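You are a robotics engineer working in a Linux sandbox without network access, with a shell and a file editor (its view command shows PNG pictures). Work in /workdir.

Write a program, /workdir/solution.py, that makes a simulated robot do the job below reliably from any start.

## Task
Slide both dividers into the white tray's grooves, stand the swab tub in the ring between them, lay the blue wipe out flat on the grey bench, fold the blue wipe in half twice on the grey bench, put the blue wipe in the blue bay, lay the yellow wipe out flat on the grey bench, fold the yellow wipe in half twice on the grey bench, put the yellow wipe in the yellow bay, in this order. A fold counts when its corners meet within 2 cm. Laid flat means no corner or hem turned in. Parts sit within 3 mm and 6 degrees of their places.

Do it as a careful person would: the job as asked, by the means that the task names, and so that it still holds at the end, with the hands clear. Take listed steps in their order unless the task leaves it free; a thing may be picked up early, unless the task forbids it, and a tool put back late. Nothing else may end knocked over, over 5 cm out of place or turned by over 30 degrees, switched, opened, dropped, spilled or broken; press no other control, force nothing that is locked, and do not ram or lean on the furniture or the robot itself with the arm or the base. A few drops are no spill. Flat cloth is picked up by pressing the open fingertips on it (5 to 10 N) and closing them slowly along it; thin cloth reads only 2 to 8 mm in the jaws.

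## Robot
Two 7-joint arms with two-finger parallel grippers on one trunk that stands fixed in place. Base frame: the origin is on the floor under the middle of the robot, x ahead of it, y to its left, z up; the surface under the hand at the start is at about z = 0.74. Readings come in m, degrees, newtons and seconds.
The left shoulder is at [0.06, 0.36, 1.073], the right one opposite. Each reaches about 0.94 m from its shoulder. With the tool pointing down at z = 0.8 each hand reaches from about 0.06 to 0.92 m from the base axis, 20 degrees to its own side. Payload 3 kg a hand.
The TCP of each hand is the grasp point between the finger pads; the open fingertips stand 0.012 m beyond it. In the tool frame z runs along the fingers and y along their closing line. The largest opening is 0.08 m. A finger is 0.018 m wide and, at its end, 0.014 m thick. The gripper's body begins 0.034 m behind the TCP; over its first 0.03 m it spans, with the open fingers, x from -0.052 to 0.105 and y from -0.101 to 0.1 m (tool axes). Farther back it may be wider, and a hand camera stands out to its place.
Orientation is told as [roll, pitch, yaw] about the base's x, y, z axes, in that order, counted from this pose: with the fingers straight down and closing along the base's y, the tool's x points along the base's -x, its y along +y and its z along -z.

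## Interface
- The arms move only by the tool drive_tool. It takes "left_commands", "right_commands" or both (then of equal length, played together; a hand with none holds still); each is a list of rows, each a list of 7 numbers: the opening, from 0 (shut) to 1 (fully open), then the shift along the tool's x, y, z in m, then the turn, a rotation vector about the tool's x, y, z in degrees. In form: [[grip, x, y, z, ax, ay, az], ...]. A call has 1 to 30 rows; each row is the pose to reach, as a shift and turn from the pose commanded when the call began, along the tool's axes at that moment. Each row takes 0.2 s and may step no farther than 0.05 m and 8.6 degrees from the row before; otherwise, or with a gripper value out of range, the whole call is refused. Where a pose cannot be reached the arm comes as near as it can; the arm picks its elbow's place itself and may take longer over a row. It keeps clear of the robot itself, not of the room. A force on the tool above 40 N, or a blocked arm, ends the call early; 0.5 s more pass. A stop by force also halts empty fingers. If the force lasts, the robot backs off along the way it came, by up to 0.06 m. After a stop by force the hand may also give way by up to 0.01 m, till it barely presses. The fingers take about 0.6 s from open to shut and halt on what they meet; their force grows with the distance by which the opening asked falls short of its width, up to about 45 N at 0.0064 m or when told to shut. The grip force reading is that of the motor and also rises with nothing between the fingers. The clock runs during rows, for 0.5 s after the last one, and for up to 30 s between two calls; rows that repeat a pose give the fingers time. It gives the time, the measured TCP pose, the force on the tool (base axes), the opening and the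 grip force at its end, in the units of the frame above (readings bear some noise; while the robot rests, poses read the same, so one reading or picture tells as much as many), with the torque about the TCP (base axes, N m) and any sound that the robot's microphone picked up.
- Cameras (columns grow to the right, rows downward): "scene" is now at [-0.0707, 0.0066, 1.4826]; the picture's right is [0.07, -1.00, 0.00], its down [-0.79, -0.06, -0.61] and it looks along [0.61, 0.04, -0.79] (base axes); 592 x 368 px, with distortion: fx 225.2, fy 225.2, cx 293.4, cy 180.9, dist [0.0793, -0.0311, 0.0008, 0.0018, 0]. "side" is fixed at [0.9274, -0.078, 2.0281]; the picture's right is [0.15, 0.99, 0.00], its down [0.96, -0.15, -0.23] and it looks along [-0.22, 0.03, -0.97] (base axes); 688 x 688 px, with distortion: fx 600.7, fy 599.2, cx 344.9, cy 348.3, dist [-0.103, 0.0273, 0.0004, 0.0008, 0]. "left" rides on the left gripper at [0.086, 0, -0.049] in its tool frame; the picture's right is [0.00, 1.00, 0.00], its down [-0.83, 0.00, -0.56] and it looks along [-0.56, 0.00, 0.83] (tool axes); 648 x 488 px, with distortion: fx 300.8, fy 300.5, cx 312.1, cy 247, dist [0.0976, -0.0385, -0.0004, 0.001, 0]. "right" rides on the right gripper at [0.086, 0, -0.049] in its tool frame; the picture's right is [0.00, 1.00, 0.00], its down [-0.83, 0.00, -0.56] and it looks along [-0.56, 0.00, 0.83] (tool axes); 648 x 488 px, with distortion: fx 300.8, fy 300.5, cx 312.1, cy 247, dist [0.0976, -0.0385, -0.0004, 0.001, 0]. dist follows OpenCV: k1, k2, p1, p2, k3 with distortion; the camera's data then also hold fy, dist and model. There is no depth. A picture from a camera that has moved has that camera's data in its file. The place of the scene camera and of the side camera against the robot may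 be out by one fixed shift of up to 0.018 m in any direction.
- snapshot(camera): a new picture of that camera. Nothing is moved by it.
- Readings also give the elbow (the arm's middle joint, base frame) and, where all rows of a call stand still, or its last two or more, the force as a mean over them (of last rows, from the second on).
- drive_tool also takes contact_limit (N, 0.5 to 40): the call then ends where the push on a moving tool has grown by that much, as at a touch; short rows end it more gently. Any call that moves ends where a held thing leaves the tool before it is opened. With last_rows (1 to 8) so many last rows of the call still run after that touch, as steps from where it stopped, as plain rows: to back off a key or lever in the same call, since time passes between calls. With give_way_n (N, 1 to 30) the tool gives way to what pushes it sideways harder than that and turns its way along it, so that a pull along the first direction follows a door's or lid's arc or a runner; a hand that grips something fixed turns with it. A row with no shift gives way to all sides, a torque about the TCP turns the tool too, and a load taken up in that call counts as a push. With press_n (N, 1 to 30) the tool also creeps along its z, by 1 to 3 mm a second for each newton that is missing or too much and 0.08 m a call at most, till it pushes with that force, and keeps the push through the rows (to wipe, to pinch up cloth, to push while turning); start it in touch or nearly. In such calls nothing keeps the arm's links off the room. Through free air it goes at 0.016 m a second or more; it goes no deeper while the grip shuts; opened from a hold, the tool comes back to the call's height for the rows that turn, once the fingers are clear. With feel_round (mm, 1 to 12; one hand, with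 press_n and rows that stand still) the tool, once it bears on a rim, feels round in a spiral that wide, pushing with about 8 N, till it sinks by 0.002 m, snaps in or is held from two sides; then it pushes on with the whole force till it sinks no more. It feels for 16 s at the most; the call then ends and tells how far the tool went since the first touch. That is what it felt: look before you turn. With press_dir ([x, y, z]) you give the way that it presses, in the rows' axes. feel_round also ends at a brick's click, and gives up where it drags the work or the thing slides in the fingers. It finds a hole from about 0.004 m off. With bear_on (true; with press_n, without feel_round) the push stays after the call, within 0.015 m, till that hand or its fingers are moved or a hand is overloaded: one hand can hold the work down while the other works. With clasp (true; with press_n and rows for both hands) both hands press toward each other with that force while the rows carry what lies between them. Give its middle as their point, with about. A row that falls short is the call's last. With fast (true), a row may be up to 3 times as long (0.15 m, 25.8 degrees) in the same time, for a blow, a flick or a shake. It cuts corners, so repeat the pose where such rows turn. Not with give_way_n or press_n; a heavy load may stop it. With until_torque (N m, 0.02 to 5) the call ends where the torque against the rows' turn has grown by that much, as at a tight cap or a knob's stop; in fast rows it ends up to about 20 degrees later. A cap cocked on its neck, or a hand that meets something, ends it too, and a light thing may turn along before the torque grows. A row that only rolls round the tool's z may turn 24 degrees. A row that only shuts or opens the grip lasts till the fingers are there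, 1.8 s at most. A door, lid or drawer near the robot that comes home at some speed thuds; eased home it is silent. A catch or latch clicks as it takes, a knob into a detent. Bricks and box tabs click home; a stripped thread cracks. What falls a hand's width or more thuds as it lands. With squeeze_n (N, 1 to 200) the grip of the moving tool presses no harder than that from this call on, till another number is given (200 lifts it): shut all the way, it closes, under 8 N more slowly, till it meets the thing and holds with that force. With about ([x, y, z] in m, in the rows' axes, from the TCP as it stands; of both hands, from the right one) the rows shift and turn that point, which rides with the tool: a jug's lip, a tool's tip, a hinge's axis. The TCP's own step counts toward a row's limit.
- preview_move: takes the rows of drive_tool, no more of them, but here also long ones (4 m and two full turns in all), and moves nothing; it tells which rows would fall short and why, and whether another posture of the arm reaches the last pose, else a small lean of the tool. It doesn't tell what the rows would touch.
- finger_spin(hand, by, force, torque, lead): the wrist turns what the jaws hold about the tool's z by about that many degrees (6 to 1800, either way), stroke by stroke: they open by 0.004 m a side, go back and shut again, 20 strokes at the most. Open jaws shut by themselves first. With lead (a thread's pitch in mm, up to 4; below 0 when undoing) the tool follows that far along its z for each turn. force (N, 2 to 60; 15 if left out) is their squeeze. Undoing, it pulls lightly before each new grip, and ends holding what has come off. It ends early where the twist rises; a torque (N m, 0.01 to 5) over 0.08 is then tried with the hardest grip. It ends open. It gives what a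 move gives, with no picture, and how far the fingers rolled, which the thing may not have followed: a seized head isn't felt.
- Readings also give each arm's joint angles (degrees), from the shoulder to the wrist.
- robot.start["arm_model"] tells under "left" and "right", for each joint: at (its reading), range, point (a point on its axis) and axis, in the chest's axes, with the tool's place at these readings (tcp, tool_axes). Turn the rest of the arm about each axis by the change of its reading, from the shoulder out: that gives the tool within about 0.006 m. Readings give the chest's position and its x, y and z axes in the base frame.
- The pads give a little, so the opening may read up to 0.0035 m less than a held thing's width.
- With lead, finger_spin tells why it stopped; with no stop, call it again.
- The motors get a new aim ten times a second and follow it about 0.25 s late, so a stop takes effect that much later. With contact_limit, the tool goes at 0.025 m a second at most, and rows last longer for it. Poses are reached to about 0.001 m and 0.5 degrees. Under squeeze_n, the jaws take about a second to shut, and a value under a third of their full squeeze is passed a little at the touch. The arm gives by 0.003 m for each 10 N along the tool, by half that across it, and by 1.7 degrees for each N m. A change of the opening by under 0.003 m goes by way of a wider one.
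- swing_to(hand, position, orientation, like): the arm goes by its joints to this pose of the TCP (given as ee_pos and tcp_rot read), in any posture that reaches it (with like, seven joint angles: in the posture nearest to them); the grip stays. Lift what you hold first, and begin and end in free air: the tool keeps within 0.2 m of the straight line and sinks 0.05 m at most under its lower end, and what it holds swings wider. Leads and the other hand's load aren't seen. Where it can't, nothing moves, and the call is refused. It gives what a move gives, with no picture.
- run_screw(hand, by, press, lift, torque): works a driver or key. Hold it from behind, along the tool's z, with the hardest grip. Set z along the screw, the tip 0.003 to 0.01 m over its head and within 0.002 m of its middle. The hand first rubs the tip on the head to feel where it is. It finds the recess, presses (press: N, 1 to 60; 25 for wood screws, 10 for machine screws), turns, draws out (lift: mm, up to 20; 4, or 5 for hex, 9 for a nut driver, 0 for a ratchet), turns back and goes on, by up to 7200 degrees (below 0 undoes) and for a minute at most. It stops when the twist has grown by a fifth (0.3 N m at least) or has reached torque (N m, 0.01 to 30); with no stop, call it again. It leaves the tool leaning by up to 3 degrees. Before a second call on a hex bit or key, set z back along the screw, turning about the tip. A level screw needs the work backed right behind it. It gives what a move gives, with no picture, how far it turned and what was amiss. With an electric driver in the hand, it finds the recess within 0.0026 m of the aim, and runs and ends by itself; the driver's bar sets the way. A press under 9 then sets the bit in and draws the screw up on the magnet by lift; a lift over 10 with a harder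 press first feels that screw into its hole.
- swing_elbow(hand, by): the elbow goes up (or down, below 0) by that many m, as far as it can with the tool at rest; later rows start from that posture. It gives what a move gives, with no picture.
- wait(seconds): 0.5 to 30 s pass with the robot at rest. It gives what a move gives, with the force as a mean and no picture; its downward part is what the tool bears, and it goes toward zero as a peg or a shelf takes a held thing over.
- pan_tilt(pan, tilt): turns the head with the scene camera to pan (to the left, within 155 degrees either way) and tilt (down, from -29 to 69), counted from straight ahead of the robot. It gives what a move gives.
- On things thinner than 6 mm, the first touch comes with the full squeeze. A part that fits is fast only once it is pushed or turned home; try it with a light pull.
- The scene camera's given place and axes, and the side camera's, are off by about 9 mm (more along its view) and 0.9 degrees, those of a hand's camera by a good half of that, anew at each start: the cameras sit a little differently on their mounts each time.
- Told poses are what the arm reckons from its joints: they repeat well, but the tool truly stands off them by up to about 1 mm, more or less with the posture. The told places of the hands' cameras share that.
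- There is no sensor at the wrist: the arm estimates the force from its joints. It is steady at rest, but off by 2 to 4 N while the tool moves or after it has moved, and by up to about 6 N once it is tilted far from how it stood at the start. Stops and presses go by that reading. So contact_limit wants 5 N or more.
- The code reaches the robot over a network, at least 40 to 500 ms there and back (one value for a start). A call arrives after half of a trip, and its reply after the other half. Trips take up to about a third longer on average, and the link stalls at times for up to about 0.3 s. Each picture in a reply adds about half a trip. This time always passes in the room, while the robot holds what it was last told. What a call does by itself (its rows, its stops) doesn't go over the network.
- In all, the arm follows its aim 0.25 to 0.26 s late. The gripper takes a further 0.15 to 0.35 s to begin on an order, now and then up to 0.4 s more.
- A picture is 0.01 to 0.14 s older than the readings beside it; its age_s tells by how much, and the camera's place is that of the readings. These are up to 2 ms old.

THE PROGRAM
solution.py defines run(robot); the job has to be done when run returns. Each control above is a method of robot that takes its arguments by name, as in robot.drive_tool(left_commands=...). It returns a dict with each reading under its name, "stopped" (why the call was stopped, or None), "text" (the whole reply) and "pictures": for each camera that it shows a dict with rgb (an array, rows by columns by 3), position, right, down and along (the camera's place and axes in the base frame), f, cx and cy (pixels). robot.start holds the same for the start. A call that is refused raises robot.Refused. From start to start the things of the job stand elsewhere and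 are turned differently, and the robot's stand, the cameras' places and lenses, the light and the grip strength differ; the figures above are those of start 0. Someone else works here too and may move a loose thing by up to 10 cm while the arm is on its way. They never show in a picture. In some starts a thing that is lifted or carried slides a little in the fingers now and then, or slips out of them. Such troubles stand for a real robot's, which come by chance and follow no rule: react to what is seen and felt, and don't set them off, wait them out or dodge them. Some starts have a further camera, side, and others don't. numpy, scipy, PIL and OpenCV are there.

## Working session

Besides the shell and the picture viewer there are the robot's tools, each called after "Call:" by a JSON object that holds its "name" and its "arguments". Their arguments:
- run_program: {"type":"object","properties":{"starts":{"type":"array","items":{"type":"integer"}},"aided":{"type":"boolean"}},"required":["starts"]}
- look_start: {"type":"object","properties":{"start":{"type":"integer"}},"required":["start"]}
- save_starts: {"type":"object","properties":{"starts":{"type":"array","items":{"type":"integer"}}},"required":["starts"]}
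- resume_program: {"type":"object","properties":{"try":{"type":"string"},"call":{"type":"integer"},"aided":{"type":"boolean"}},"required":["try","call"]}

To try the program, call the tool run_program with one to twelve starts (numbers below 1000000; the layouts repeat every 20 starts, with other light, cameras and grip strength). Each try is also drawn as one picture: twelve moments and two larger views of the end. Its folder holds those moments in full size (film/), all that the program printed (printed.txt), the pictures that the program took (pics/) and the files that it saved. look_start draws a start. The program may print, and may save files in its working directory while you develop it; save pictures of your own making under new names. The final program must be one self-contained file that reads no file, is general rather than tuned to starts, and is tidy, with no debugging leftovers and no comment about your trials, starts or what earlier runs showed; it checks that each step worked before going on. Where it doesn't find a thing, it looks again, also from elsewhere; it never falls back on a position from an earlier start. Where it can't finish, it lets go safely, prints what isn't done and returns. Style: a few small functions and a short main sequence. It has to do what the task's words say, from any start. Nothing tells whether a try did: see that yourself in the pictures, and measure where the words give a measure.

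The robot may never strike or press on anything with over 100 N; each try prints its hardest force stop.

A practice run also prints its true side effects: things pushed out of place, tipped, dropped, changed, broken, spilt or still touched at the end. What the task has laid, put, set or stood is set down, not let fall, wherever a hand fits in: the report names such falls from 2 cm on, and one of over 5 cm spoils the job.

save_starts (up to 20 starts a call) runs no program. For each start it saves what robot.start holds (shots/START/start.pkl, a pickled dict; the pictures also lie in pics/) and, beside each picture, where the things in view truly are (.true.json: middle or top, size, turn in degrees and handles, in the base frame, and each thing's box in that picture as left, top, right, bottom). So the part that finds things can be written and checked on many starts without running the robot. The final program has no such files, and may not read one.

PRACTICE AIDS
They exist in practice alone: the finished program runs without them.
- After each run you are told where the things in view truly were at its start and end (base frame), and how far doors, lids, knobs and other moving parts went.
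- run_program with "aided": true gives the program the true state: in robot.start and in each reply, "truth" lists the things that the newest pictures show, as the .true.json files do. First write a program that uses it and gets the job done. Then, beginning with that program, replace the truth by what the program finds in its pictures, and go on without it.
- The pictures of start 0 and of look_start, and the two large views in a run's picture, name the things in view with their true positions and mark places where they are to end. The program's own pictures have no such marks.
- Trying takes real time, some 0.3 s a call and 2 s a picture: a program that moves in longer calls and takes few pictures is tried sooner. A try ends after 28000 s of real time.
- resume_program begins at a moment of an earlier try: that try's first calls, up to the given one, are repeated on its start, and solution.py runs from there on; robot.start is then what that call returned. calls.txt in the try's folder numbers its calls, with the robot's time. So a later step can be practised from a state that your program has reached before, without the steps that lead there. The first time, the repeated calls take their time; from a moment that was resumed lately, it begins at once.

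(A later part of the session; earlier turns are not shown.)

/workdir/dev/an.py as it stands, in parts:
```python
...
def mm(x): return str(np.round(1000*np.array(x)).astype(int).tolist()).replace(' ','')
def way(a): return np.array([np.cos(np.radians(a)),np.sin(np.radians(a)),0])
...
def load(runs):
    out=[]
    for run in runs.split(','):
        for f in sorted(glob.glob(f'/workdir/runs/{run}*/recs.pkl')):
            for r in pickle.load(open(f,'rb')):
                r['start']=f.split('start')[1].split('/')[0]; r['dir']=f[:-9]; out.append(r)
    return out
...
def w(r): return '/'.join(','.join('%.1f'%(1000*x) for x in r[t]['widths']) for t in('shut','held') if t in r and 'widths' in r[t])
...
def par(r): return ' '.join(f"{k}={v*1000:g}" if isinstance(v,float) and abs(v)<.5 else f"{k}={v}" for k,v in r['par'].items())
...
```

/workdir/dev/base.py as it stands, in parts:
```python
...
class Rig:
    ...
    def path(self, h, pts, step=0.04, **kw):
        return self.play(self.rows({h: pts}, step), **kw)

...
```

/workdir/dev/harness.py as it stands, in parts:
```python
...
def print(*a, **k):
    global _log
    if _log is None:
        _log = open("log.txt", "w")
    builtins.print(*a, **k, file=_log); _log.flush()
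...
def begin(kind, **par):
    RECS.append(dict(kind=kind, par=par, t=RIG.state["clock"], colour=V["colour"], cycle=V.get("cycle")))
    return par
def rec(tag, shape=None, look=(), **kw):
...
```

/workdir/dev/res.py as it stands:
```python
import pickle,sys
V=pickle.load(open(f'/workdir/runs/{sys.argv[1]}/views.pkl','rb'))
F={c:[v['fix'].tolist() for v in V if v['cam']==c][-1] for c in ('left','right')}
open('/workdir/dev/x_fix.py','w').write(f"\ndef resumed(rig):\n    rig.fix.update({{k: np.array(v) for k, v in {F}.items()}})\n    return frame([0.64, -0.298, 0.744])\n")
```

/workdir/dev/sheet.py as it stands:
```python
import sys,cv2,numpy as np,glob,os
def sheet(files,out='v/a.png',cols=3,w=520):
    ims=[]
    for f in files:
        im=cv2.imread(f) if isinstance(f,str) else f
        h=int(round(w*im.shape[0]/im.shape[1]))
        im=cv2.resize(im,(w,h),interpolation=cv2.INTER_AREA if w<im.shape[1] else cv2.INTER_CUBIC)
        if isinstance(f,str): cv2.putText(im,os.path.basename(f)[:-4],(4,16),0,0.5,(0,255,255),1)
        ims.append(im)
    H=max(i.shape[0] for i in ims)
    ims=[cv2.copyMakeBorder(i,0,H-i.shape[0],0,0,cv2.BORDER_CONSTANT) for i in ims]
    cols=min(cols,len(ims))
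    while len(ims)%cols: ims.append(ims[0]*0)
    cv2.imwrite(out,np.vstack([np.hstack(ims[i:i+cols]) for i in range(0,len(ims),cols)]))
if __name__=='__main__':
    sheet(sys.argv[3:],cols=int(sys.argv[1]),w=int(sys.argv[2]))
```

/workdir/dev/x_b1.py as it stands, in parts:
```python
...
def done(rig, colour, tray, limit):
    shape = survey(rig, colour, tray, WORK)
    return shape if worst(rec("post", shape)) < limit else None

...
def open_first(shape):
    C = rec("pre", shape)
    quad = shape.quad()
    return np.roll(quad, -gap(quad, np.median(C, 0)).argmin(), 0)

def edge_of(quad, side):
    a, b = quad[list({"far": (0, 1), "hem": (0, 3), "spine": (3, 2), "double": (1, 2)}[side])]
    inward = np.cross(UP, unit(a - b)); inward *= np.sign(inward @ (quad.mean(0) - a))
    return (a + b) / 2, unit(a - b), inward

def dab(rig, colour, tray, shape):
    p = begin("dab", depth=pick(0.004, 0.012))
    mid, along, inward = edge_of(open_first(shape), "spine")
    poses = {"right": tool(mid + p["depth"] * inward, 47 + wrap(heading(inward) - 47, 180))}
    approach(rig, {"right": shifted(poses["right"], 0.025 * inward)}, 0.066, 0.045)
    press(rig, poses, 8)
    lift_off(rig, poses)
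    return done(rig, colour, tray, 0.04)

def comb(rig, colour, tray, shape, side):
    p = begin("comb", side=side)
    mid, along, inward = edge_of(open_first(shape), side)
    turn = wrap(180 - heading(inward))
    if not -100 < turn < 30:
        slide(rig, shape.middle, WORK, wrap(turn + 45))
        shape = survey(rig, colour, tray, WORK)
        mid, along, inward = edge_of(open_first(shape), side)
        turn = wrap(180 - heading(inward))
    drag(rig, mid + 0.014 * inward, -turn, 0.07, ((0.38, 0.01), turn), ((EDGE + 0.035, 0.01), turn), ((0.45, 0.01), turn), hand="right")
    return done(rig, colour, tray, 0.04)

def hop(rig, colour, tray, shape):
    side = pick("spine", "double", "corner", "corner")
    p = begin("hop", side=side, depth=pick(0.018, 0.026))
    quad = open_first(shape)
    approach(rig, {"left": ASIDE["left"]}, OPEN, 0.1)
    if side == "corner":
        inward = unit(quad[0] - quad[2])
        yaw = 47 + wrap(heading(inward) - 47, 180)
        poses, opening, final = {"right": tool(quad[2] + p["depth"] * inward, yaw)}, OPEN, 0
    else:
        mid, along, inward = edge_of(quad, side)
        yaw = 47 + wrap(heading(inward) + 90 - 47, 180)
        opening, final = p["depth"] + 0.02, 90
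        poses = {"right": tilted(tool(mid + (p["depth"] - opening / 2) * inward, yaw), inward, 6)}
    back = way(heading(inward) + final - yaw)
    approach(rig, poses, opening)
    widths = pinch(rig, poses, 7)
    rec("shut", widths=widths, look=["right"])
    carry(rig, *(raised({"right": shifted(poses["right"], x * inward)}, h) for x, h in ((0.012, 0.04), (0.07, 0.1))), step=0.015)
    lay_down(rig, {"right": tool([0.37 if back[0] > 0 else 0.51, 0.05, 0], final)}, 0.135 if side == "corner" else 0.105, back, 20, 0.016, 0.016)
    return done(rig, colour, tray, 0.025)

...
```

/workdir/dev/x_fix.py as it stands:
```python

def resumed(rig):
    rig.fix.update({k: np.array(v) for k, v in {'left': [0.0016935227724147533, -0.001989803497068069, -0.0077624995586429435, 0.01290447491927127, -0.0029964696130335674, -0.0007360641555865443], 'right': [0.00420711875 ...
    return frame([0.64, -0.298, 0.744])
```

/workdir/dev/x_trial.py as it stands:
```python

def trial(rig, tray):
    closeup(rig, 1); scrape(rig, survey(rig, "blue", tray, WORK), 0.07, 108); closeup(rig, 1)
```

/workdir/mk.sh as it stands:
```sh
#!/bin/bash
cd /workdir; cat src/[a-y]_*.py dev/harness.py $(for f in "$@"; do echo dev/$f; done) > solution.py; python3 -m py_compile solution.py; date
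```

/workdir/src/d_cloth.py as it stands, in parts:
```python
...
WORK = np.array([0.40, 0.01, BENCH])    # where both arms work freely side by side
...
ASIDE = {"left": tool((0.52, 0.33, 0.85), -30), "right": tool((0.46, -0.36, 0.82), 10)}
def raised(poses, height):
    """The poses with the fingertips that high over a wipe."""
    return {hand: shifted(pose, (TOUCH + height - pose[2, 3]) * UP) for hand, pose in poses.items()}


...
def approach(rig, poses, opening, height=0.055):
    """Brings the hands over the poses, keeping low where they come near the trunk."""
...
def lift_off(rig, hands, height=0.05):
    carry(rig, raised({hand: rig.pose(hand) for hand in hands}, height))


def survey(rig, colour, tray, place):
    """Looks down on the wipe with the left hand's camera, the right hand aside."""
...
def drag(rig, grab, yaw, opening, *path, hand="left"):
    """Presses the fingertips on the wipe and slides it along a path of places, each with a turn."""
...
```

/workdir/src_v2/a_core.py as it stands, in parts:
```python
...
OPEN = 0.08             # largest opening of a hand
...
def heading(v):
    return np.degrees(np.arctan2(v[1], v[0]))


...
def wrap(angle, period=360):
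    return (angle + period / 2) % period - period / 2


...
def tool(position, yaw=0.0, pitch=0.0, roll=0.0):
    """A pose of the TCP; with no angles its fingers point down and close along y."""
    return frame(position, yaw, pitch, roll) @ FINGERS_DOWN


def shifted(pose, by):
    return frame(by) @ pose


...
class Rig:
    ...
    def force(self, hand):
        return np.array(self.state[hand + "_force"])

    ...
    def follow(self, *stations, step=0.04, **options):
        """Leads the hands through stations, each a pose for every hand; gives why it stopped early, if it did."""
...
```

```bash
cd /workdir; python3 dev/an.py 034 F1 F2 dab comb hop
```

```text
== F1
61.0 op=28 tilt=0 w2.0,2.0/2.0,2.0 pre [[3,4],[2,3]] open [[4,2],[3,5]] W6 -> [[-2,2],[0,6]] W6 top14
61.1 op=28 tilt=0 w2.0,2.0/2.0,2.0 pre [[1,-6],[4,-8]] open [[119,-16],[153,-13]] W154 -> [[119,-16],[153,-13]] W154 top19
63.1 op=28 tilt=0 w2.0,2.0/2.0,2.0 pre [[-1,-2],[-1,-4]] open [[7,-7],[5,-3]] W11 -> [[4,-8],[1,-3]] W11 top12
66.0 op=28 tilt=0 w2.2,1.9/2.2,1.9 pre [[0,4],[0,0]] open [[6,1],[3,2]] W6 -> [[4,1],[0,3]] W4 top13
67.0 op=28 tilt=0 w2.0,2.0/2.0,2.0 pre [[1,2],[2,0]] open [[5,2],[4,4]] W6 -> [[2,1],[2,4]] W5 top13
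67.1 op=28 tilt=0 w2.5,2.2/2.5,2.2 pre [[-2,-13],[10,-7]] open [[108,-25],[125,-16]] W126 -> [[159,-23],[151,-17]] W161 top18
72.0 op=28 tilt=0 w2.2,2.2/2.2,2.2 pre [[0,0],[-4,1]] open [[4,1],[5,5]] W7 -> [[2,1],[2,5]] W6 top15
61.2 op=28 tilt=15 w2.0,2.2/2.0,2.2 pre [[5,2],[-2,6]] open [[-2,3],[25,13]] W30 -> [[-2,3],[25,13]] W30 top17
64.0 op=28 tilt=15 w2.1,2.1/2.1,2.1 pre [[2,-1],[-4,0]] open [[2,0],[2,3]] W4 -> [[2,0],[2,3]] W4 top15
74.1 op=28 tilt=15 w2.2,2.0/2.2,2.0 pre [[-2,4],[0,-12]] open [[3,-6],[2,-5]] W7 -> [[3,-6],[2,-5]] W7 top15
60.0 op=34 tilt=0 w3.8,2.6/2.2,2.6 pre [[0,1],[-5,0]] open [[3,1],[4,5]] W7 -> [[2,1],[2,5]] W6 top11
62.0 op=34 tilt=0 w2.2,2.2/2.2,2.2 pre [[2,-9],[3,-1]] open [[3,-6],[5,-1]] W11 -> [[0,-6],[2,-1]] W10 top11
65.0 op=34 tilt=0 w2.3,2.1/2.3,2.1 pre [[-1,0],[-4,-1]] open [[6,-1],[5,2]] W6 -> [[3,-1],[2,2]] W4 top13
66.1 op=34 tilt=0 w2.2,1.9/2.2,1.9 pre [[-6,0],[1,-1]] open [[9,-6],[5,0]] W15 -> [[4,-5],[1,0]] W13 top14
68.1 op=34 tilt=0 w2.3,2.0/2.3,2.0 pre [[5,-2],[5,-1]] open [[4,-2],[4,1]] W9 -> [[1,-2],[1,1]] W8 top12
69.0 op=34 tilt=0 w2.0,2.0/2.0,2.0 pre [[0,2],[0,2]] open [[5,3],[3,6]] W7 -> [[2,2],[1,6]] W7 top12
62.1 op=34 tilt=15 w2.2,2.2/2.2,2.2 pre [[2,5],[5,4]] open [[26,-2],[5,5]] W31 -> [[26,-2],[5,5]] W31 top27
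63.0 op=34 tilt=15 w2.0,2.0/2.0,2.0 pre [[-2,1],[-6,-1]] open [[-1,1],[0,4]] W4 -> [[-1,1],[0,4]] W4 top12
64.1 op=34 tilt=15 w2.1,2.1/2.1,2.1 pre [[4,-2],[-4,-9]] open [[4,-3],[3,-5]] W8 -> [[4,-3],[3,-5]] W8 top13
67.2 op=34 tilt=15 w2.0,2.0/2.0,2.0 pre [[2,12],[-6,9]] open [[3,9],[-4,10]] W16 -> [[3,9],[-4,10]] W16 top17
68.0 op=34 tilt=15 w2.3,2.3/2.3,2.3 pre [[4,3],[6,-2]] open [[0,9],[16,12]] W20 -> [[0,9],[16,12]] W20 top15
74.0 op=34 tilt=15 w0.0,0.0 pre [[2,6],[-2,1]] -> - 
== F2
63.1 op=66 force=10 end=16 w3.4,4.1/3.4,4.1 pre [[-6,-1],[4,1]] open d[0,15,8] e[-6,6,6] z[12,0,0] W23 -> d[0,15,8] e[-6,7,7] z[11,0,0] W22 top22 [130,125,123,131]
68.1 op=66 force=10 end=16 w6.3,5.0/3.6,4.6 pre [[6,-1],[7,0]] open d[14,18,12] e[-3,1,1] z[10,1,0] W18 -> d[14,18,12] e[-3,1,1] z[10,1,0] W18 top19 [122,126,125,125]
64.0 op=66 force=10 end=30 w3.9,3.9/3.9,3.9 pre [[4,-3],[0,-3]] open d[17,18,17] e[-4,-2,4] z[2,1,0] W18 -> d[17,18,17] e[-3,-1,5] z[2,1,0] W18 top20 [125,126,125,126]
74.1 op=66 force=10 end=30 w3.9,9.2/3.7,8.7 pre [[-4,-2],[7,-1]] open d[4,16,10] e[-1,5,8] z[3,1,0] W17 -> d[4,16,10] e[-1,6,9] z[4,1,0] W17 top23 [126,126,125,135]
60.0 op=66 force=6 end=16 w4.2,4.8/4.2,4.8 pre [[7,0],[1,-1]] open d[17,18,15] e[3,6,2] z[2,0,0] W19 -> d[17,18,15] e[3,6,2] z[2,0,0] W19 top21 [126,124,122,124]
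67.0 op=66 force=6 end=16 w3.5,4.3/3.5,4.3 pre [[8,0],[3,1]] open d[18,19,15] e[-2,1,4] z[2,1,0] W19 -> d[17,19,15] e[-1,1,4] z[2,1,0] W19 top24 [125,124,126,123]
69.0 op=66 force=6 end=16 w3.7,5.4/3.7,4.4 pre [[6,-3],[-3,-2]] open d[18,18,17] e[-4,-1,4] z[3,2,0] W19 -> d[17,18,17] e[-4,-1,4] z[3,2,1] W18 top17 [126,126,125,125]
63.0 op=66 force=6 end=30 w3.7,3.7/3.7,3.7 pre [[2,-3],[-3,-2]] open d[14,16,23] e[-4,-2,9] z[1,0,2] W25 -> d[14,16,23] e[-4,-2,9] z[1,0,2] W25 top19 [129,126,123,124]
64.1 op=66 force=6 end=30 w3.6,6.6/3.6,4.5 pre [[-2,-1],[7,0]] open d[8,15,7] e[-7,-1,13] z[11,0,0] W23 -> d[9,15,7] e[-7,-1,12] z[11,0,0] W22 top32 [131,128,122,119]
72.0 op=74 force=10 end=30 w3.6,8.7/3.6,8.1 pre [[3,-3],[-3,-2]] open d[-2,-2,8] e[-16,-14,1] z[1,0,2] W20 -> d[-3,-4,8] e[-16,-14,-1] z[1,0,2] W19 top18 [136,125,122,125]
62.0 op=74 force=6 end=16 w5.3,7.0/5.0,7.0 pre [[-4,0],[5,-1]] open d[-2,14,9] e[-1,7,4] z[5,5,2] W18 -> d[-3,13,9] e[-1,7,4] z[5,5,2] W18 top22 [124,122,123,133]
65.0 op=74 force=6 end=16 w4.0,6.9/3.8,6.3 pre [[1,-5],[-1,-3]] open d[1,12,11] e[-13,-1,3] z[1,3,2] W19 -> d[0,12,11] e[-13,-2,2] z[1,3,2] W19 top19 [137,123,123,134]
66.1 op=74 force=6 end=16 w3.5,6.4/3.5,5.8 pre [[2,0],[7,3]] open d[28,38,31] e[1,9,5] z[0,1,2] W39 -> d[27,38,31] e[-1,8,4] z[0,2,2] W39 top21 [124,118,125,130]
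61.0 op=74 force=6 end=30 w7.1,6.8/7.0,6.8 pre [[11,0],[4,-1]] open d[24,26,22] e[-1,2,6] z[2,1,0] W26 -> d[24,26,23] e[1,3,7] z[2,1,0] W26 top19 [124,128,124,132]
66.0 op=74 force=6 end=30 w3.8,4.2/3.8,4.2 pre [[3,-4],[0,-2]] open d[10,8,7] e[-5,-2,0] z[4,3,1] W12 -> d[8,9,8] e[-4,-2,0] z[4,3,1] W10 top14 [125,125,124,126]
== dab
61.0 depth=4 w d[24,26,23] e[1,3,7] z[2,1,0] W26 -> d[24,26,23] e[1,4,7] z[2,1,0] W26 top19 [123,128,125,132]
63.0 depth=4 w d[14,16,23] e[-4,-2,9] z[1,0,2] W25 -> d[14,16,23] e[-4,-2,9] z[1,0,2] W25 top19 [128,126,123,125]
66.0 depth=4 w d[8,9,8] e[-4,-2,0] z[4,3,1] W10 -> d[8,9,8] e[-4,-2,0] z[4,3,1] W10 top14 [125,125,123,125]
68.1 depth=4 w d[14,18,12] e[-3,1,1] z[10,1,0] W18 -> d[14,18,12] e[-3,1,1] z[10,1,0] W18 top19 [122,127,125,125]
72.0 depth=4 w d[-3,-4,8] e[-16,-14,-1] z[1,0,2] W19 -> d[-3,-4,8] e[-16,-14,-1] z[1,0,2] W19 top18 [136,124,122,126]
60.0 depth=12 w d[17,18,15] e[3,6,2] z[2,0,0] W19 -> d[17,18,15] e[3,6,2] z[2,0,0] W19 top21 [126,123,122,125]
62.0 depth=12 w d[-3,13,9] e[-1,7,4] z[5,5,2] W18 -> d[-3,13,9] e[-1,7,4] z[5,5,2] W18 top22 [123,123,123,133]
63.1 depth=12 w d[0,15,8] e[-6,7,7] z[11,0,0] W22 -> d[0,15,8] e[-6,7,7] z[11,0,0] W22 top22 [130,126,122,131]
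64.0 depth=12 w d[17,18,17] e[-3,-1,5] z[2,1,0] W18 -> d[17,18,17] e[-3,-1,5] z[2,1,0] W18 top20 [126,126,124,127]
64.1 depth=12 w d[9,15,7] e[-7,-1,12] z[11,0,0] W22 -> d[9,15,7] e[-7,-1,12] z[11,0,0] W22 top32 [131,128,122,119]
65.0 depth=12 w d[0,12,11] e[-13,-2,2] z[1,3,2] W19 -> d[0,12,11] e[-13,-2,3] z[1,3,2] W19 top19 [136,123,123,134]
66.1 depth=12 w d[27,38,31] e[-1,8,4] z[0,2,2] W39 -> d[27,38,31] e[0,8,5] z[0,2,2] W39 top21 [124,117,124,130]
67.0 depth=12 w d[17,19,15] e[-1,1,4] z[2,1,0] W19 -> d[17,19,15] e[-1,1,4] z[2,1,0] W19 top24 [126,124,125,123]
69.0 depth=12 w d[17,18,17] e[-4,-1,4] z[3,2,1] W18 -> d[17,18,17] e[-4,-1,4] z[3,2,1] W18 top17 [126,126,124,125]
74.1 depth=12 w d[4,16,10] e[-1,6,9] z[4,1,0] W17 -> d[4,16,10] e[-1,6,9] z[4,1,0] W17 top23 [125,127,125,135]
== comb
61.0 side=double w d[24,26,23] e[1,4,7] z[2,1,0] W26 -> d[24,26,23] e[1,3,7] z[2,1,0] W26 top19 [123,128,124,132]
63.0 side=double w d[14,16,23] e[-4,-2,9] z[1,0,2] W25 -> d[14,16,23] e[-4,-2,9] z[1,0,2] W25 top19 [128,126,123,126]
63.1 side=double w d[0,15,8] e[-6,7,7] z[11,0,0] W22 -> d[0,15,8] e[-6,7,7] z[11,0,0] W22 top22 [130,125,122,131]
64.0 side=double w d[17,18,17] e[-3,-1,5] z[2,1,0] W18 -> d[17,18,17] e[-4,-1,4] z[2,1,0] W18 top20 [125,126,124,126]
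64.1 side=double w d[9,15,7] e[-7,-1,12] z[11,0,0] W22 -> d[9,15,7] e[-7,-1,12] z[11,0,0] W22 top32 [130,128,122,119]
65.0 side=double w d[0,12,11] e[-13,-2,3] z[1,3,2] W19 -> d[0,12,11] e[-13,-2,3] z[1,3,2] W19 top19 [136,123,123,134]
67.0 side=double w d[17,19,15] e[-1,1,4] z[2,1,0] W19 -> d[17,19,15] e[-1,1,4] z[2,1,0] W19 top24 [125,124,125,123]
68.1 side=double w d[14,18,12] e[-3,1,1] z[10,1,0] W18 -> d[14,18,12] e[-3,1,1] z[10,1,0] W18 top19 [122,127,125,126]
69.0 side=double w d[17,18,17] e[-4,-1,4] z[3,2,1] W18 -> d[17,18,17] e[-4,-1,4] z[3,2,1] W18 top17 [126,126,124,126]
72.0 side=double w d[-3,-4,8] e[-16,-14,-1] z[1,0,2] W19 -> d[-3,-4,8] e[-16,-14,-1] z[1,0,2] W19 top18 [136,125,122,125]
74.1 side=double w d[4,16,10] e[-1,6,9] z[4,1,0] W17 -> d[4,16,10] e[-1,6,9] z[4,1,0] W17 top23 [126,126,125,135]
60.0 side=spine w d[17,18,16] e[3,5,1] z[2,0,0] W19 -> d[17,18,16] e[3,5,1] z[2,0,0] W19 top20 [128,123,123,126]
61.0 side=spine w d[22,25,21] e[2,5,8] z[2,1,0] W25 -> d[22,25,21] e[2,5,8] z[2,1,0] W25 top18 [124,126,124,132]
62.0 side=spine w d[-3,13,9] e[0,7,4] z[5,5,2] W17 -> d[-3,13,9] e[0,7,4] z[5,5,2] W17 top21 [124,123,123,133]
63.0 side=spine w d[13,16,23] e[-4,-2,9] z[1,0,2] W25 -> d[13,16,23] e[-4,-2,9] z[1,0,2] W25 top19 [128,126,124,126]
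64.0 side=spine w d[17,18,17] e[-4,-2,4] z[2,1,0] W18 -> d[17,18,17] e[-3,-1,5] z[2,1,0] W18 top20 [126,126,125,126]
64.1 side=spine w d[9,15,7] e[-7,-1,12] z[11,0,0] W22 -> d[9,15,7] e[-7,-1,12] z[11,0,0] W22 top32 [129,127,123,120]
65.0 side=spine w d[0,11,11] e[-13,-1,2] z[1,3,2] W18 -> d[0,11,11] e[-13,-1,2] z[1,3,2] W18 top18 [135,123,123,134]
66.0 side=spine w d[7,8,6] e[-4,-1,1] z[4,3,1] W9 -> d[7,8,6] e[-4,-1,1] z[4,3,1] W9 top14 [125,125,124,125]
66.1 side=spine w d[25,36,31] e[-5,6,7] z[0,2,1] W37 -> d[25,36,31] e[-5,6,7] z[0,2,1] W37 top20 [123,118,124,130]
67.0 side=spine w d[17,18,14] e[-1,2,4] z[1,1,0] W18 -> d[17,18,14] e[-1,2,4] z[1,1,0] W18 top23 [127,125,125,125]
68.1 side=spine w d[14,18,12] e[-3,1,1] z[10,1,0] W18 -> d[14,18,12] e[-3,1,1] z[10,1,0] W18 top19 [123,127,124,125]
69.0 side=spine w d[17,18,17] e[-4,-1,4] z[3,2,1] W18 -> d[17,18,17] e[-4,-1,4] z[3,2,1] W18 top17 [126,126,124,125]
72.0 side=spine w d[-3,-4,8] e[-16,-14,-1] z[1,0,2] W19 -> d[-3,-4,8] e[-16,-14,-1] z[1,0,2] W19 top18 [136,125,123,125]
== hop
60.0 side=corner depth=18 w0.0/0.0 d[17,18,16] e[3,6,1] z[2,0,0] W19 -> d[17,18,16] e[3,6,1] z[2,0,0] W19 top20 [128,123,123,125]
62.0 side=corner depth=18 w4.5/4.5 d[-3,13,9] e[0,7,4] z[5,5,2] W17 -> d[10,18,12] e[22,20,10] z[6,5,5] W27 top24 [136,114,119,136]
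64.0 side=corner depth=18 w3.6/3.3 d[17,18,17] e[-3,-1,5] z[2,1,0] W18 -> d[19,33,28] e[1,8,30] z[0,0,3] W41 top30 [127,117,114,147]
64.1 side=corner depth=18 w3.3/3.3 d[18,13,2] e[-8,-16,-16] z[11,-1,2] W23 -> d[28,20,9] e[-19,-31,-31] z[9,0,0] W37 top35 [121,119,108,129]
67.0 side=corner depth=18 w0.0/0.0 d[17,18,14] e[-1,2,4] z[1,1,0] W18 -> d[17,18,14] e[-1,2,4] z[1,1,0] W18 top23 [126,124,125,126]
68.1 side=corner depth=18 w3.3/3.3 d[14,18,12] e[-3,1,1] z[10,1,0] W18 -> d[43,35,29] e[-4,5,10] z[-3,-10,-8] W44 top30 [118,122,116,133]
72.0 side=corner depth=18 w3.6/3.6 d[-3,-4,8] e[-16,-14,-1] z[1,0,2] W19 -> d[10,13,16] e[14,6,19] z[5,2,1] W25 top31 [129,118,113,128]
63.1 side=corner depth=26 w5.1/4.8 d[0,15,8] e[-6,7,7] z[11,0,0] W22 -> d[12,28,0] e[5,27,-15] z[10,0,12] W51 top32 [136,108,110,138]
64.1 side=corner depth=26 w4.2/3.9 d[9,15,7] e[-7,-1,12] z[11,0,0] W22 -> d[18,13,2] e[-8,-16,-16] z[11,-1,2] W23 top37 [122,120,113,126]
65.0 side=corner depth=26 w0.0/0.0 d[0,11,11] e[-13,-1,2] z[1,3,2] W18 -> d[0,11,11] e[-13,-1,2] z[1,3,2] W18 top18 [135,124,123,134]
65.0 side=corner depth=26 w0.0/0.0 d[0,11,11] e[-13,-1,2] z[1,3,2] W18 -> d[0,11,11] e[-13,-1,2] z[1,3,2] W18 top18 [135,124,123,134]
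66.0 side=corner depth=26 w4.2/4.2 d[7,8,6] e[-4,-1,1] z[4,3,1] W9 -> d[14,17,15] e[-5,-3,5] z[1,-5,0] W18 top21 [124,120,120,131]
66.0 side=double depth=18 w3.8/1.9 d[14,17,15] e[-5,-3,5] z[1,-5,0] W18 -> d[17,10,13] e[-10,4,8] z[-1,-3,1] W20 top49 [93,123,148,109]
66.1 side=double depth=18 w1.9/1.9 d[25,36,31] e[-5,6,7] z[0,2,1] W37 -> d[64,53,31] e[23,25,-4] z[5,0,2] W68 top31 [143,128,130,128]
69.0 side=double depth=18 w2.0/2.0 d[12,14,11] e[-5,-1,-3] z[3,1,1] W14 -> d[93,71,3] e[-8,-15,-16] z[0,0,0] W93 top35 [103,110,140,103]
60.0 side=double depth=26 w0.0/0.0 d[17,18,16] e[3,5,1] z[2,0,0] W19 -> d[17,18,16] e[3,6,1] z[2,0,0] W19 top20 [128,123,123,126]
61.0 side=double depth=26 w0.0/0.0 d[22,25,21] e[2,5,8] z[2,1,0] W25 -> d[22,25,21] e[2,5,8] z[2,1,0] W25 top18 [124,126,124,132]
67.0 side=double depth=26 w0.0/0.0 d[17,18,14] e[-1,2,4] z[1,1,0] W18 -> d[17,18,14] e[-1,2,4] z[1,1,0] W18 top23 [127,124,124,126]
63.0 side=spine depth=18 w3.4/3.4 d[13,16,23] e[-4,-2,9] z[1,0,2] W25 -> d[11,12,9] e[-4,-5,-3] z[4,2,1] W13 top17 [124,126,124,127]
69.0 side=spine depth=18 w5.1/5.1 d[17,18,17] e[-4,-1,4] z[3,2,1] W18 -> d[12,14,11] e[-5,-1,-3] z[3,1,1] W14 top15 [126,125,124,126]
74.1 side=spine depth=18 w7.0/1.7 d[4,16,10] e[-1,6,9] z[4,1,0] W17 -> d[6,18,16] e[7,10,15] z[5,1,0] W22 top21 [125,125,124,136]
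74.1 side=spine depth=18 w0.0/0.0 d[6,18,16] e[7,10,15] z[5,1,0] W22 -> d[0,15,14] e[4,9,15] z[5,2,0] W21 top22 [126,123,124,139]
63.0 side=spine depth=26 w4.4/3.7 d[11,12,9] e[-4,-5,-3] z[4,2,1] W13 -> d[11,13,12] e[-7,-5,0] z[3,0,0] W14 top18 [127,126,123,128]
```

```bash
cd /workdir && python3 - <<'E'
import sys; sys.path.insert(0,'dev')
from an import *
for r in load('034'):
    if r['kind']=='F2':
        P=r['held']['poses']['right'][:3,3]
        s=r['shut']; p=r['pre']; o=r['order']
        d=way(p['facing']); h=r['held']; t=r['tilted']; Q=t['poses']['right'][:3,3]
        print(r['start'],r['cycle'],par(r),w(r),'g',mm((p['C'][o]-s['C'][o])@d),'hang x',mm((h['C'][o]-P)[:,0]),'y',mm((h['C'][o]-P)[:,1]),'z',mm((h['C'][o]-P)[:,2]),'tilt x',mm((t['C'][o]-Q)[:,0]),'laid x',mm(r['post']['C'][o][:,0]-.37))
    if r['start']=='60' and r['kind'] in('dab','comb','hop'): print(r['kind'],r['pre']['n'],r['post']['n'])
E
grep '!!' runs/034_start60/log.txt | sed 's/^\(\[[0-9]*\]\)[^!]*/\1/' | cut -c1-170 | head -12
```

```text
60 0 op=66 force=6 end=16 4.2,4.8/4.2,4.8 g [27,27,-24,-25] hang x [6,4,-5,-8] y [-14,-13,-17,-15] z [-111,-112,-113,-105] tilt x [20,17,8,0] laid x [104,105,102,87]
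dab 85 94
comb 103 114
hop 114 137
hop 137 160
61 0 op=74 force=6 end=30 7.1,6.8/7.0,6.8 g [31,30,-30,-32] hang x [-1,-6,-10,-15] y [-13,-10,-4,-11] z [-110,-114,-115,-97] tilt x [18,15,8,2] laid x [95,97,94,71]
62 0 op=74 force=6 end=16 5.3,7.0/5.0,7.0 g [32,32,-28,-30] hang x [4,-7,-14,-26] y [-10,-3,-5,-5] z [-98,-114,-113,-108] tilt x [25,18,15,1] laid x [89,105,101,92]
63 0 op=66 force=6 end=30 3.7,3.7/3.7,3.7 g [27,26,-24,-26] hang x [8,6,-20,-20] y [-19,-18,-3,-16] z [-111,-113,-124,-106] tilt x [27,26,8,5] laid x [96,98,105,82]
63 1 op=66 force=10 end=16 3.4,4.1/3.4,4.1 g [31,30,-28,-29] hang x [13,0,-21,-27] y [-25,-13,-9,-15] z [-94,-113,-111,-107] tilt x [28,21,2,-3] laid x [87,102,95,87]
64 0 op=66 force=10 end=30 3.9,3.9/3.9,3.9 g [28,28,-29,-29] hang x [11,9,-11,-18] y [-18,-15,-7,-13] z [-110,-113,-117,-106] tilt x [23,22,3,-3] laid x [97,98,97,80]
64 1 op=66 force=6 end=30 3.6,6.6/3.6,4.5 g [28,27,-23,-29] hang x [22,4,-10,-8] y [-16,-13,9,-4] z [-99,-109,-109,-105] tilt x [33,18,-1,-1] laid x [85,91,83,76]
65 0 op=74 force=6 end=16 4.0,6.9/3.8,6.3 g [33,29,-31,-32] hang x [2,1,-11,-15] y [-15,-3,1,0] z [-100,-113,-113,-107] tilt x [20,19,5,1] laid x [93,104,103,92]
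66 0 op=74 force=6 end=30 3.8,4.2/3.8,4.2 g [35,36,-37,-35] hang x [4,1,-6,-12] y [-14,-11,-9,-9] z [-101,-102,-101,-99] tilt x [23,20,11,4] laid x [84,85,84,76]
66 1 op=74 force=6 end=16 3.5,6.4/3.5,5.8 g [33,34,-33,-33] hang x [1,-4,-11,-25] y [2,4,4,-6] z [-96,-112,-111,-101] tilt x [17,18,10,-5] laid x [92,103,96,65]
67 0 op=66 force=6 end=16 3.5,4.3/3.5,4.3 g [28,27,-26,-26] hang x [4,0,-14,-21] y [-18,-15,-13,-16] z [-110,-113,-113,-103] tilt x [25,22,10,3] laid x [103,105,101,86]
68 1 op=66 force=10 end=16 6.3,5.0/3.6,4.6 g [29,29,-26,-26] hang x [21,12,7,-4] y [-15,-12,-11,-13] z [-107,-113,-113,-110] tilt x [28,19,14,3] laid x [102,106,100,88]
69 0 op=66 force=6 end=16 3.7,5.4/3.7,4.4 g [25,24,-29,-31] hang x [2,-4,-4,-16] y [-17,-12,-9,-15] z [-111,-113,-115,-99] tilt x [24,19,17,6] laid x [104,105,104,87]
72 0 op=74 force=10 end=30 3.6,8.7/3.6,8.1 g [33,33,-32,-31] hang x [9,6,-12,-14] y [-13,-11,7,3] z [-101,-103,-116,-109] tilt x [20,16,0,-2] laid x [83,82,93,85]
74 1 op=66 force=10 end=30 3.9,9.2/3.7,8.7 g [27,27,-27,-29] hang x [7,0,1,-5] y [-14,-8,-10,-15] z [-108,-121,-114,-111] tilt x [23,18,17,11] laid x [92,104,98,88]
[83]!! right hand out of reach, approached as far as the arm can: row 11 (row 11: joint 6, 7 at its end (1 is at the shoulder); short by 0.023 m and 7.0 degr
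[86]!! right hand out of reach, approached as far as the arm can: row 1 (row 1: joint 6, 7 at its end (1 is at the shoulder); short by 0.012 m and 1.0 degree
[87]!! right hand out of reach, approached as far as the arm can: row 1 (row 1: joint 6, 7 at its end (1 is at the shoulder); short by 0.02 m and 2.0 degrees
[88]!! right hand out of reach, approached as far as the arm can: row 5 (row 5: joint 6, 7 at its end (1 is at the shoulder); short by 0.006 m and 1.0 degree
[89]!! right hand out of reach, approached as far as the arm can: row 6 (row 6: joint 6, 7 at its end (1 is at the shoulder); short by 0.006 m and 1.0 degree
[90]!! right hand out of reach, approached as far as the arm can: row 1 (row 1: joint 6, 7 at its end (1 is at the shoulder); short by 0.013 m and 1.0 degree
[92]!! right hand out of reach, approached as far as the arm can: row 2 (row 2: joint 6, 7 at its end (1 is at the shoulder); short by 0.011 m and 1.0 degree
[101]!! right hand out of reach, approached as far as the arm can: row 1 (row 1: joint 6, 7 at its end (1 is at the shoulder); short by 0.019 m and 2.0 degree
[104]!! right hand out of reach, approached as far as the arm can: row 1 (row 1: joint 6, 7 at its end (1 is at the shoulder); short by 0.013 m and 1.0 degree
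[105]!! right hand out of reach, approached as far as the arm can: row 1 (row 1: joint 6, 7 at its end (1 is at the shoulder); short by 0.013 m and 1.0 degree
[106]!! right hand out of reach, approached as far as the arm can: row 7 (row 7: joint 6, 7 at its end (1 is at the shoulder); short by 0.006 m and 1.0 degree
[107]!! right hand out of reach, approached as far as the arm can: row 5 (row 5: joint 6, 7 at its end (1 is at the shoulder); short by 0.006 m and 1.0 degree
```

```bash
cd /workdir && python3 dev/pics.py 034 F2 shut:left,shut:right,post:left 6 300 60.0 64.0 67.0 69.0 66.0 65.0 62.0 72.0 61.0 63.0
```

```text
(no output)
```

View /workdir/v/a.png

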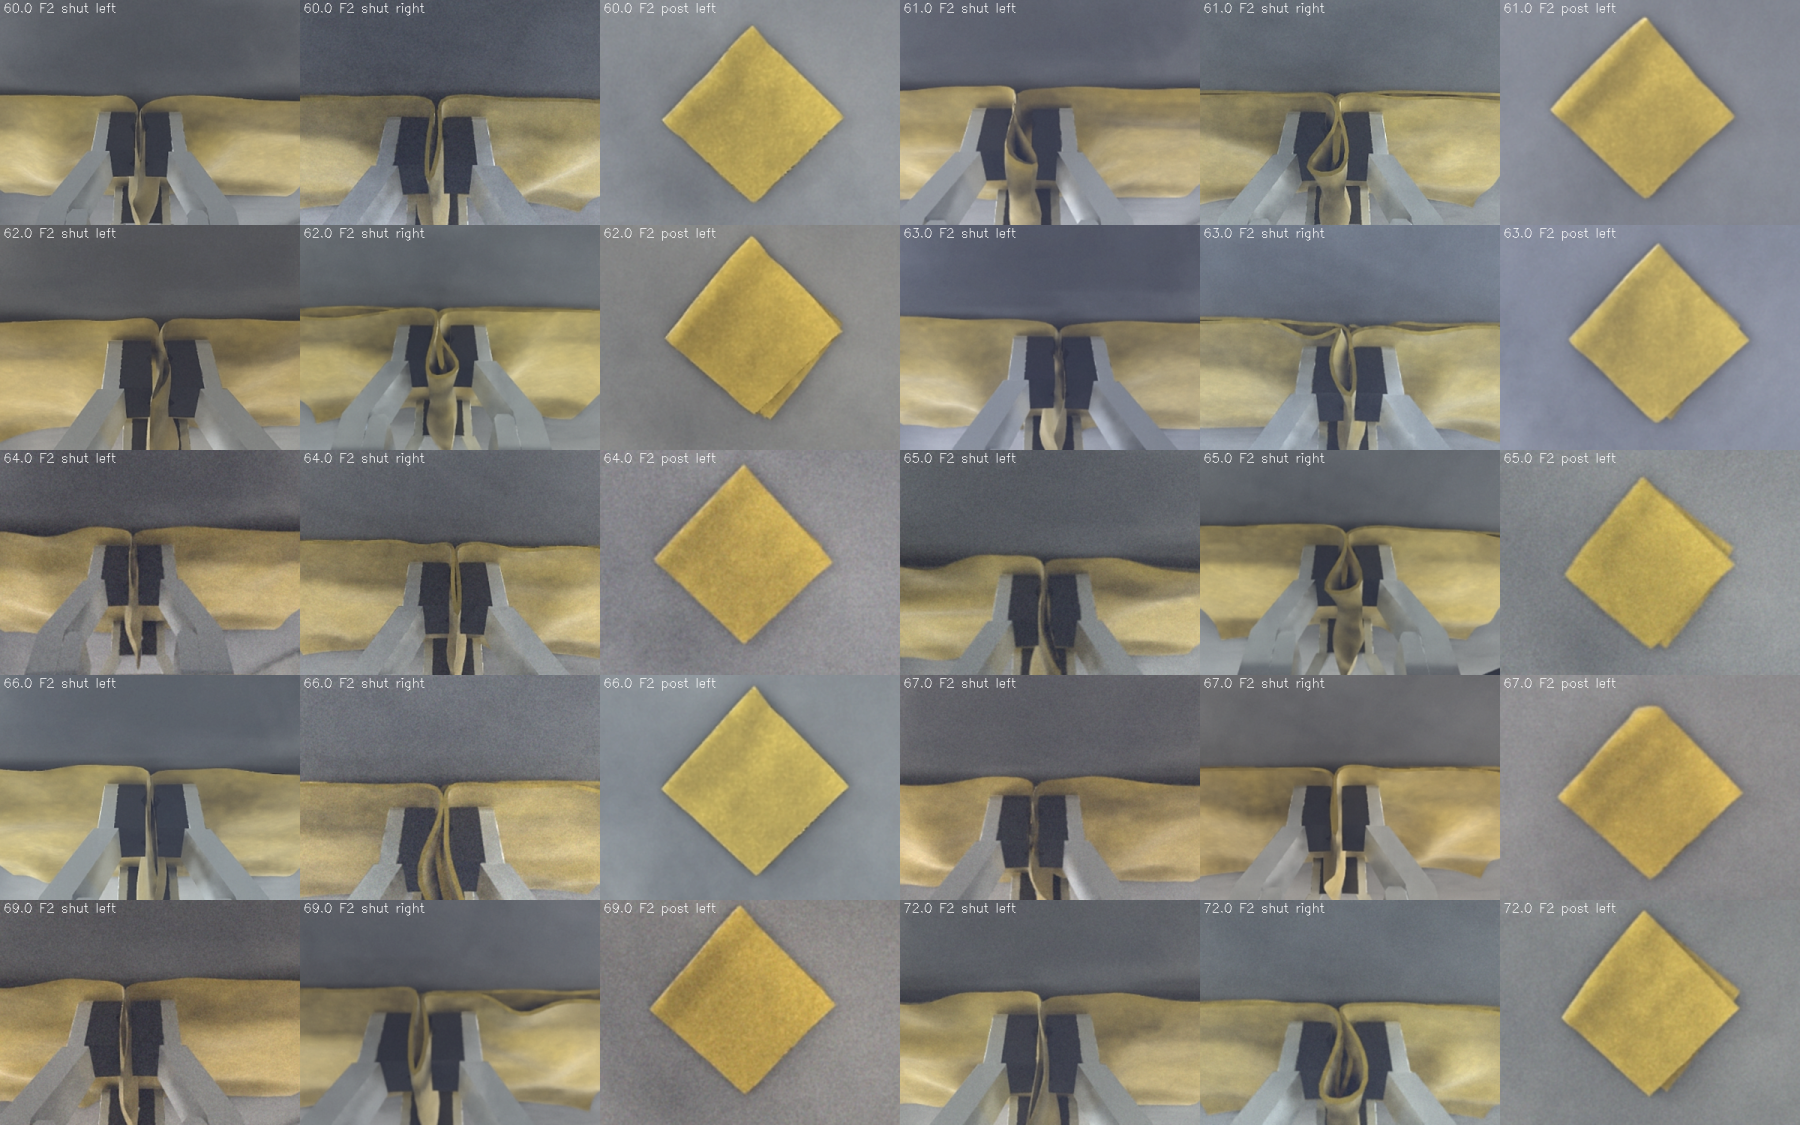

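```bash
cd /workdir && python3 dev/res.py 034_start60 && python3 - <<'E'
import sys; sys.path.insert(0,'dev')
from an import *
for r in load('034'):
    if r['kind']=='F2' and r['cycle']==0: print(r['start'],r['pre']['n'],r['post']['n'],r['order'],end='; ')
s=open('dev/x_b1.py').read()
a=s.index('def dab('); b=s.index('def comb(')
s=s[:a]+'''def dab(rig, colour, tray, shape, depth=0.006, run=0.02):
    p = begin("dab", depth=depth, run=run)
    mid, along, inward = edge_of(open_first(shape), "spine")
    poses = {"left": tool(mid + depth * inward, -47 + wrap(heading(inward) + 47, 180))}
    behind = {"left": shifted(poses["left"], run * inward)}
    approach(rig, behind, 0.07, 0.045)
    rig.follow(raised(behind, 0.022))
    rig.follow(raised(poses, 0.003), raised(poses, 0.0), step=0.005)
    rec("shut", widths=rig.force("left") / 1000, look=["left"])
    lift_off(rig, poses)
    return done(rig, colour, tray, 0.04)

'''+s[b:]
s=s.replace('''    drag(rig, mid + 0.014''','''    approach(rig, {"left": ASIDE["left"]}, OPEN, 0.1)
    drag(rig, mid + 0.014''')
open('dev/x_b1.py','w').write(s)
E
cat > dev/x_r.py <<'E'

def experiment(rig):
    global RNG
    RNG = np.random.default_rng(1)
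    tray = resumed(rig)
    V.update(colour="yellow", cycle=0)
    shape = survey(rig, "yellow", tray, WORK)
    for step, kw in trial(rig, tray):
        shape = step(rig, "yellow", tray, shape, **kw) or survey(rig, "yellow", tray, WORK)
E
cat > tr.sh <<'E'
#!/bin/bash
cd /workdir; printf "\ndef trial(rig, tray):\n    $1\n" > dev/x_trial.py; ./mk.sh x_fix.py x_b1.py x_r.py x_trial.py
E
grep -n "^ *8[3-6]" runs/034_start60/calls.txt | cut -c1-120; grep "^\[8[2-5]\]" runs/034_start60/log.txt | cut -c1-400
```

```text
60 62 85 [2, 3, 0, 1]; 61 70 93 [2, 3, 0, 1]; 62 61 84 [1, 2, 3, 0]; 63 72 97 [2, 3, 0, 1]; 64 72 95 [2, 3, 0, 1]; 65 70 93 [2, 3, 0, 1]; 66 70 93 [2, 3, 0, 1]; 67 70 93 [2, 3, 0, 1]; 69 64 87 [2, 3, 0, 1]; 72 70 93 [2, 3, 0, 1]; 83:83 183.7 s drive_tool
84:84 186.9 s drive_tool
85:85 187.3 s snapshot
86:86 189.3 s drive_tool
[82] t180.5  l:[0.4004,0.1061,0.8144][0.1,-9.0,-90.0] F[-0.4,-1.1,0.1] w0.0352 ey0.37 j[-24,21,49,151,-39,12,-29] r:[0.3996,-0.0859,0.8142][0.4,-9.2,89.9] F[-0.2,1.3,0.1] w0.0349 ey-0.20 j[53,32,-27,121,-135,-32,81]
[83] t183.7  r:[0.4495,-0.315,0.8184][-0.4,-2.0,23.6] F[-1.4,-0.2,-0.1] w0.0349 ey-0.26 j[40,32,-44,128,-136,-32,119]  !! right hand out of reach, approached as far as the arm can: row 11 (row 11: joint 6, 7 at its end (1 is at the shoulder); short by 0.023 m and 7.0 degr
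[84] t186.9  l:[0.4344,-0.0253,1.0743][-0.1,19.9,-45.5] F[0.1,1.0,-2.4] w0.08 ey0.30 j[-3,17,55,101,-11,88,9]
[85] snap left #23
```

```bash
cd /workdir; grep -E "^\[(6[3-9]|7[0-9]|8[0-1])\] t" runs/034_start60/log.txt | sed 's/ F\[[^]]*\]//g; s/ w0[.0-9]*//g' | cut -c1-260; for s in 61 62 64 65 66 69; do grep -E "^\[(8[1-2]|90|91)\] t" runs/034_start$s/log.txt | grep -o "j\[[^]]*\]" | tr '\n' ' '; echo; done
```

```text
[63] t139.8  l:[0.3915,0.0988,0.8093][0.3,-9.0,-85.7] ey0.34 j[-10,18,38,153,-27,7,-31] r:[0.4053,-0.0739,0.8096][-0.4,-8.7,94.8] ey-0.31 j[2,18,31,149,-11,10,-51]
[64] t141.1  l:[0.3949,0.0575,0.8081][-0.2,-8.4,-84.9] ey0.32 j[-2,20,36,148,-28,11,-25] r:[0.4023,-0.0344,0.809][0.1,-9.3,94.9] ey-0.29 j[7,20,30,145,-12,12,-47]
[65] t142.4  l:[0.395,0.0574,0.7729][-0.2,-9.3,-84.9] ey0.30 j[7,26,25,146,-34,5,-21] r:[0.4023,-0.0335,0.7721][0.0,-8.9,94.9] ey-0.28 j[14,26,22,143,-16,7,-43]
[66] t144.4  l:[0.3952,0.0572,0.7552][0.1,-9.2,-85.5] ey0.29 j[12,29,19,144,-37,2,-19] r:[0.4029,-0.0341,0.7558][0.0,-8.8,94.9] ey-0.27 j[17,29,19,142,-18,5,-42]
[67] t145.5  l:[0.3952,0.0572,0.7552][0.1,-9.2,-85.5] ey0.29 j[12,29,19,144,-37,2,-19] r:[0.4027,-0.0343,0.7559][-0.1,-8.9,94.9] ey-0.27 j[17,29,19,142,-18,5,-42]
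[68] t156.1  l:[0.3954,0.057,0.7553][0.2,-9.0,-85.7] ey0.29 j[12,29,19,144,-37,3,-19] r:[0.4027,-0.0342,0.7561][0.0,-9.4,94.9] ey-0.27 j[16,29,20,142,-18,5,-43]
[69] t157.3  l:[0.3954,0.057,0.7553][0.2,-9.0,-85.7] ey0.29 j[12,29,19,144,-37,3,-19] r:[0.4027,-0.0342,0.7561][0.0,-9.4,94.9] ey-0.27 j[16,29,20,142,-18,5,-43]
[73] t161.5  l:[0.3942,0.0585,0.7911][0.1,-9.0,-85.2] ey0.31 j[2,23,30,147,-32,7,-23] r:[0.4016,-0.0343,0.7914][0.1,-8.8,94.4] ey-0.29 j[11,23,26,144,-15,10,-44]
[74] t164.4  l:[0.5406,0.0561,0.8939][0.1,-9.2,-89.6] ey0.36 j[-19,25,49,126,-20,33,-45] r:[0.5404,-0.0352,0.894][0.0,-8.9,90.3] ey-0.32 j[-1,21,34,124,-7,32,-53]
[76] t167.7  l:[0.5396,0.0564,0.8799][35.1,-7.2,-95.4] ey0.29 j[17,19,8,128,-106,8,35] r:[0.5393,-0.0362,0.8788][-35.3,-7.4,95.1] ey-0.24 j[50,22,-23,124,-103,0,41]
[78] t172.1  l:[0.3696,0.0558,0.7695][25.5,-8.3,-93.7] ey0.27 j[17,24,20,141,-126,18,67] r:[0.3706,-0.0357,0.7699][-25.5,-8.0,93.8] ey-0.21 j[46,24,-4,136,-126,10,76]
[79] t174.3  l:[0.3699,0.0558,0.7696][25.5,-8.3,-93.7] ey0.27 j[17,24,20,141,-126,18,67] r:[0.3708,-0.0357,0.77][-25.5,-8.0,93.8] ey-0.21 j[46,24,-4,136,-127,10,76]
[81] t179.0  l:[0.3498,0.0563,0.8139][-0.4,-8.9,-90.3] ey0.34 j[-13,20,47,152,-40,11,-18] r:[0.3504,-0.0365,0.814][-0.1,-9.2,89.9] ey-0.16 j[69,32,-35,124,-128,-32,84]
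j[0,24,32,146,-34,9,-22] j[12,22,25,144,-11,9,-47] j[-21,26,51,126,-22,34,-45] j[1,21,31,124,-5,33,-55] j[-26,22,50,151,-41,13,-28] j[54,32,-28,121,-135,-33,81] j[40,31,-44,129,-135,-32,118] 
j[-22,21,48,152,-35,12,-32] j[-16,21,45,150,-33,12,-31] j[-27,9,24,155,-14,16,0] j[-42,11,37,154,-22,17,6] j[-2,17,54,101,-11,89,9] 
j[-16,21,49,152,-46,11,-14] j[-7,21,44,150,-41,11,-15] 
j[1,23,30,147,-32,8,-22] j[12,23,25,144,-12,10,-46] j[-19,25,50,126,-20,33,-45] j[0,21,32,124,-6,32,-53] j[-24,22,49,151,-39,12,-29] j[55,32,-29,122,-134,-32,80] j[39,31,-43,129,-135,-32,118] 
j[2,23,30,147,-31,7,-23] j[9,24,28,144,-18,10,-42] j[-17,24,48,126,-19,33,-46] j[-4,22,36,124,-9,32,-52] j[-22,21,48,152,-37,12,-31] j[-12,19,42,151,-26,11,-36] j[-21,8,19,155,-9,16,-2] 
j[20,24,18,141,-126,17,68] j[40,24,0,137,-125,12,73] j[4,16,25,148,-23,17,49] j[4,16,25,148,-23,17,49] 
```

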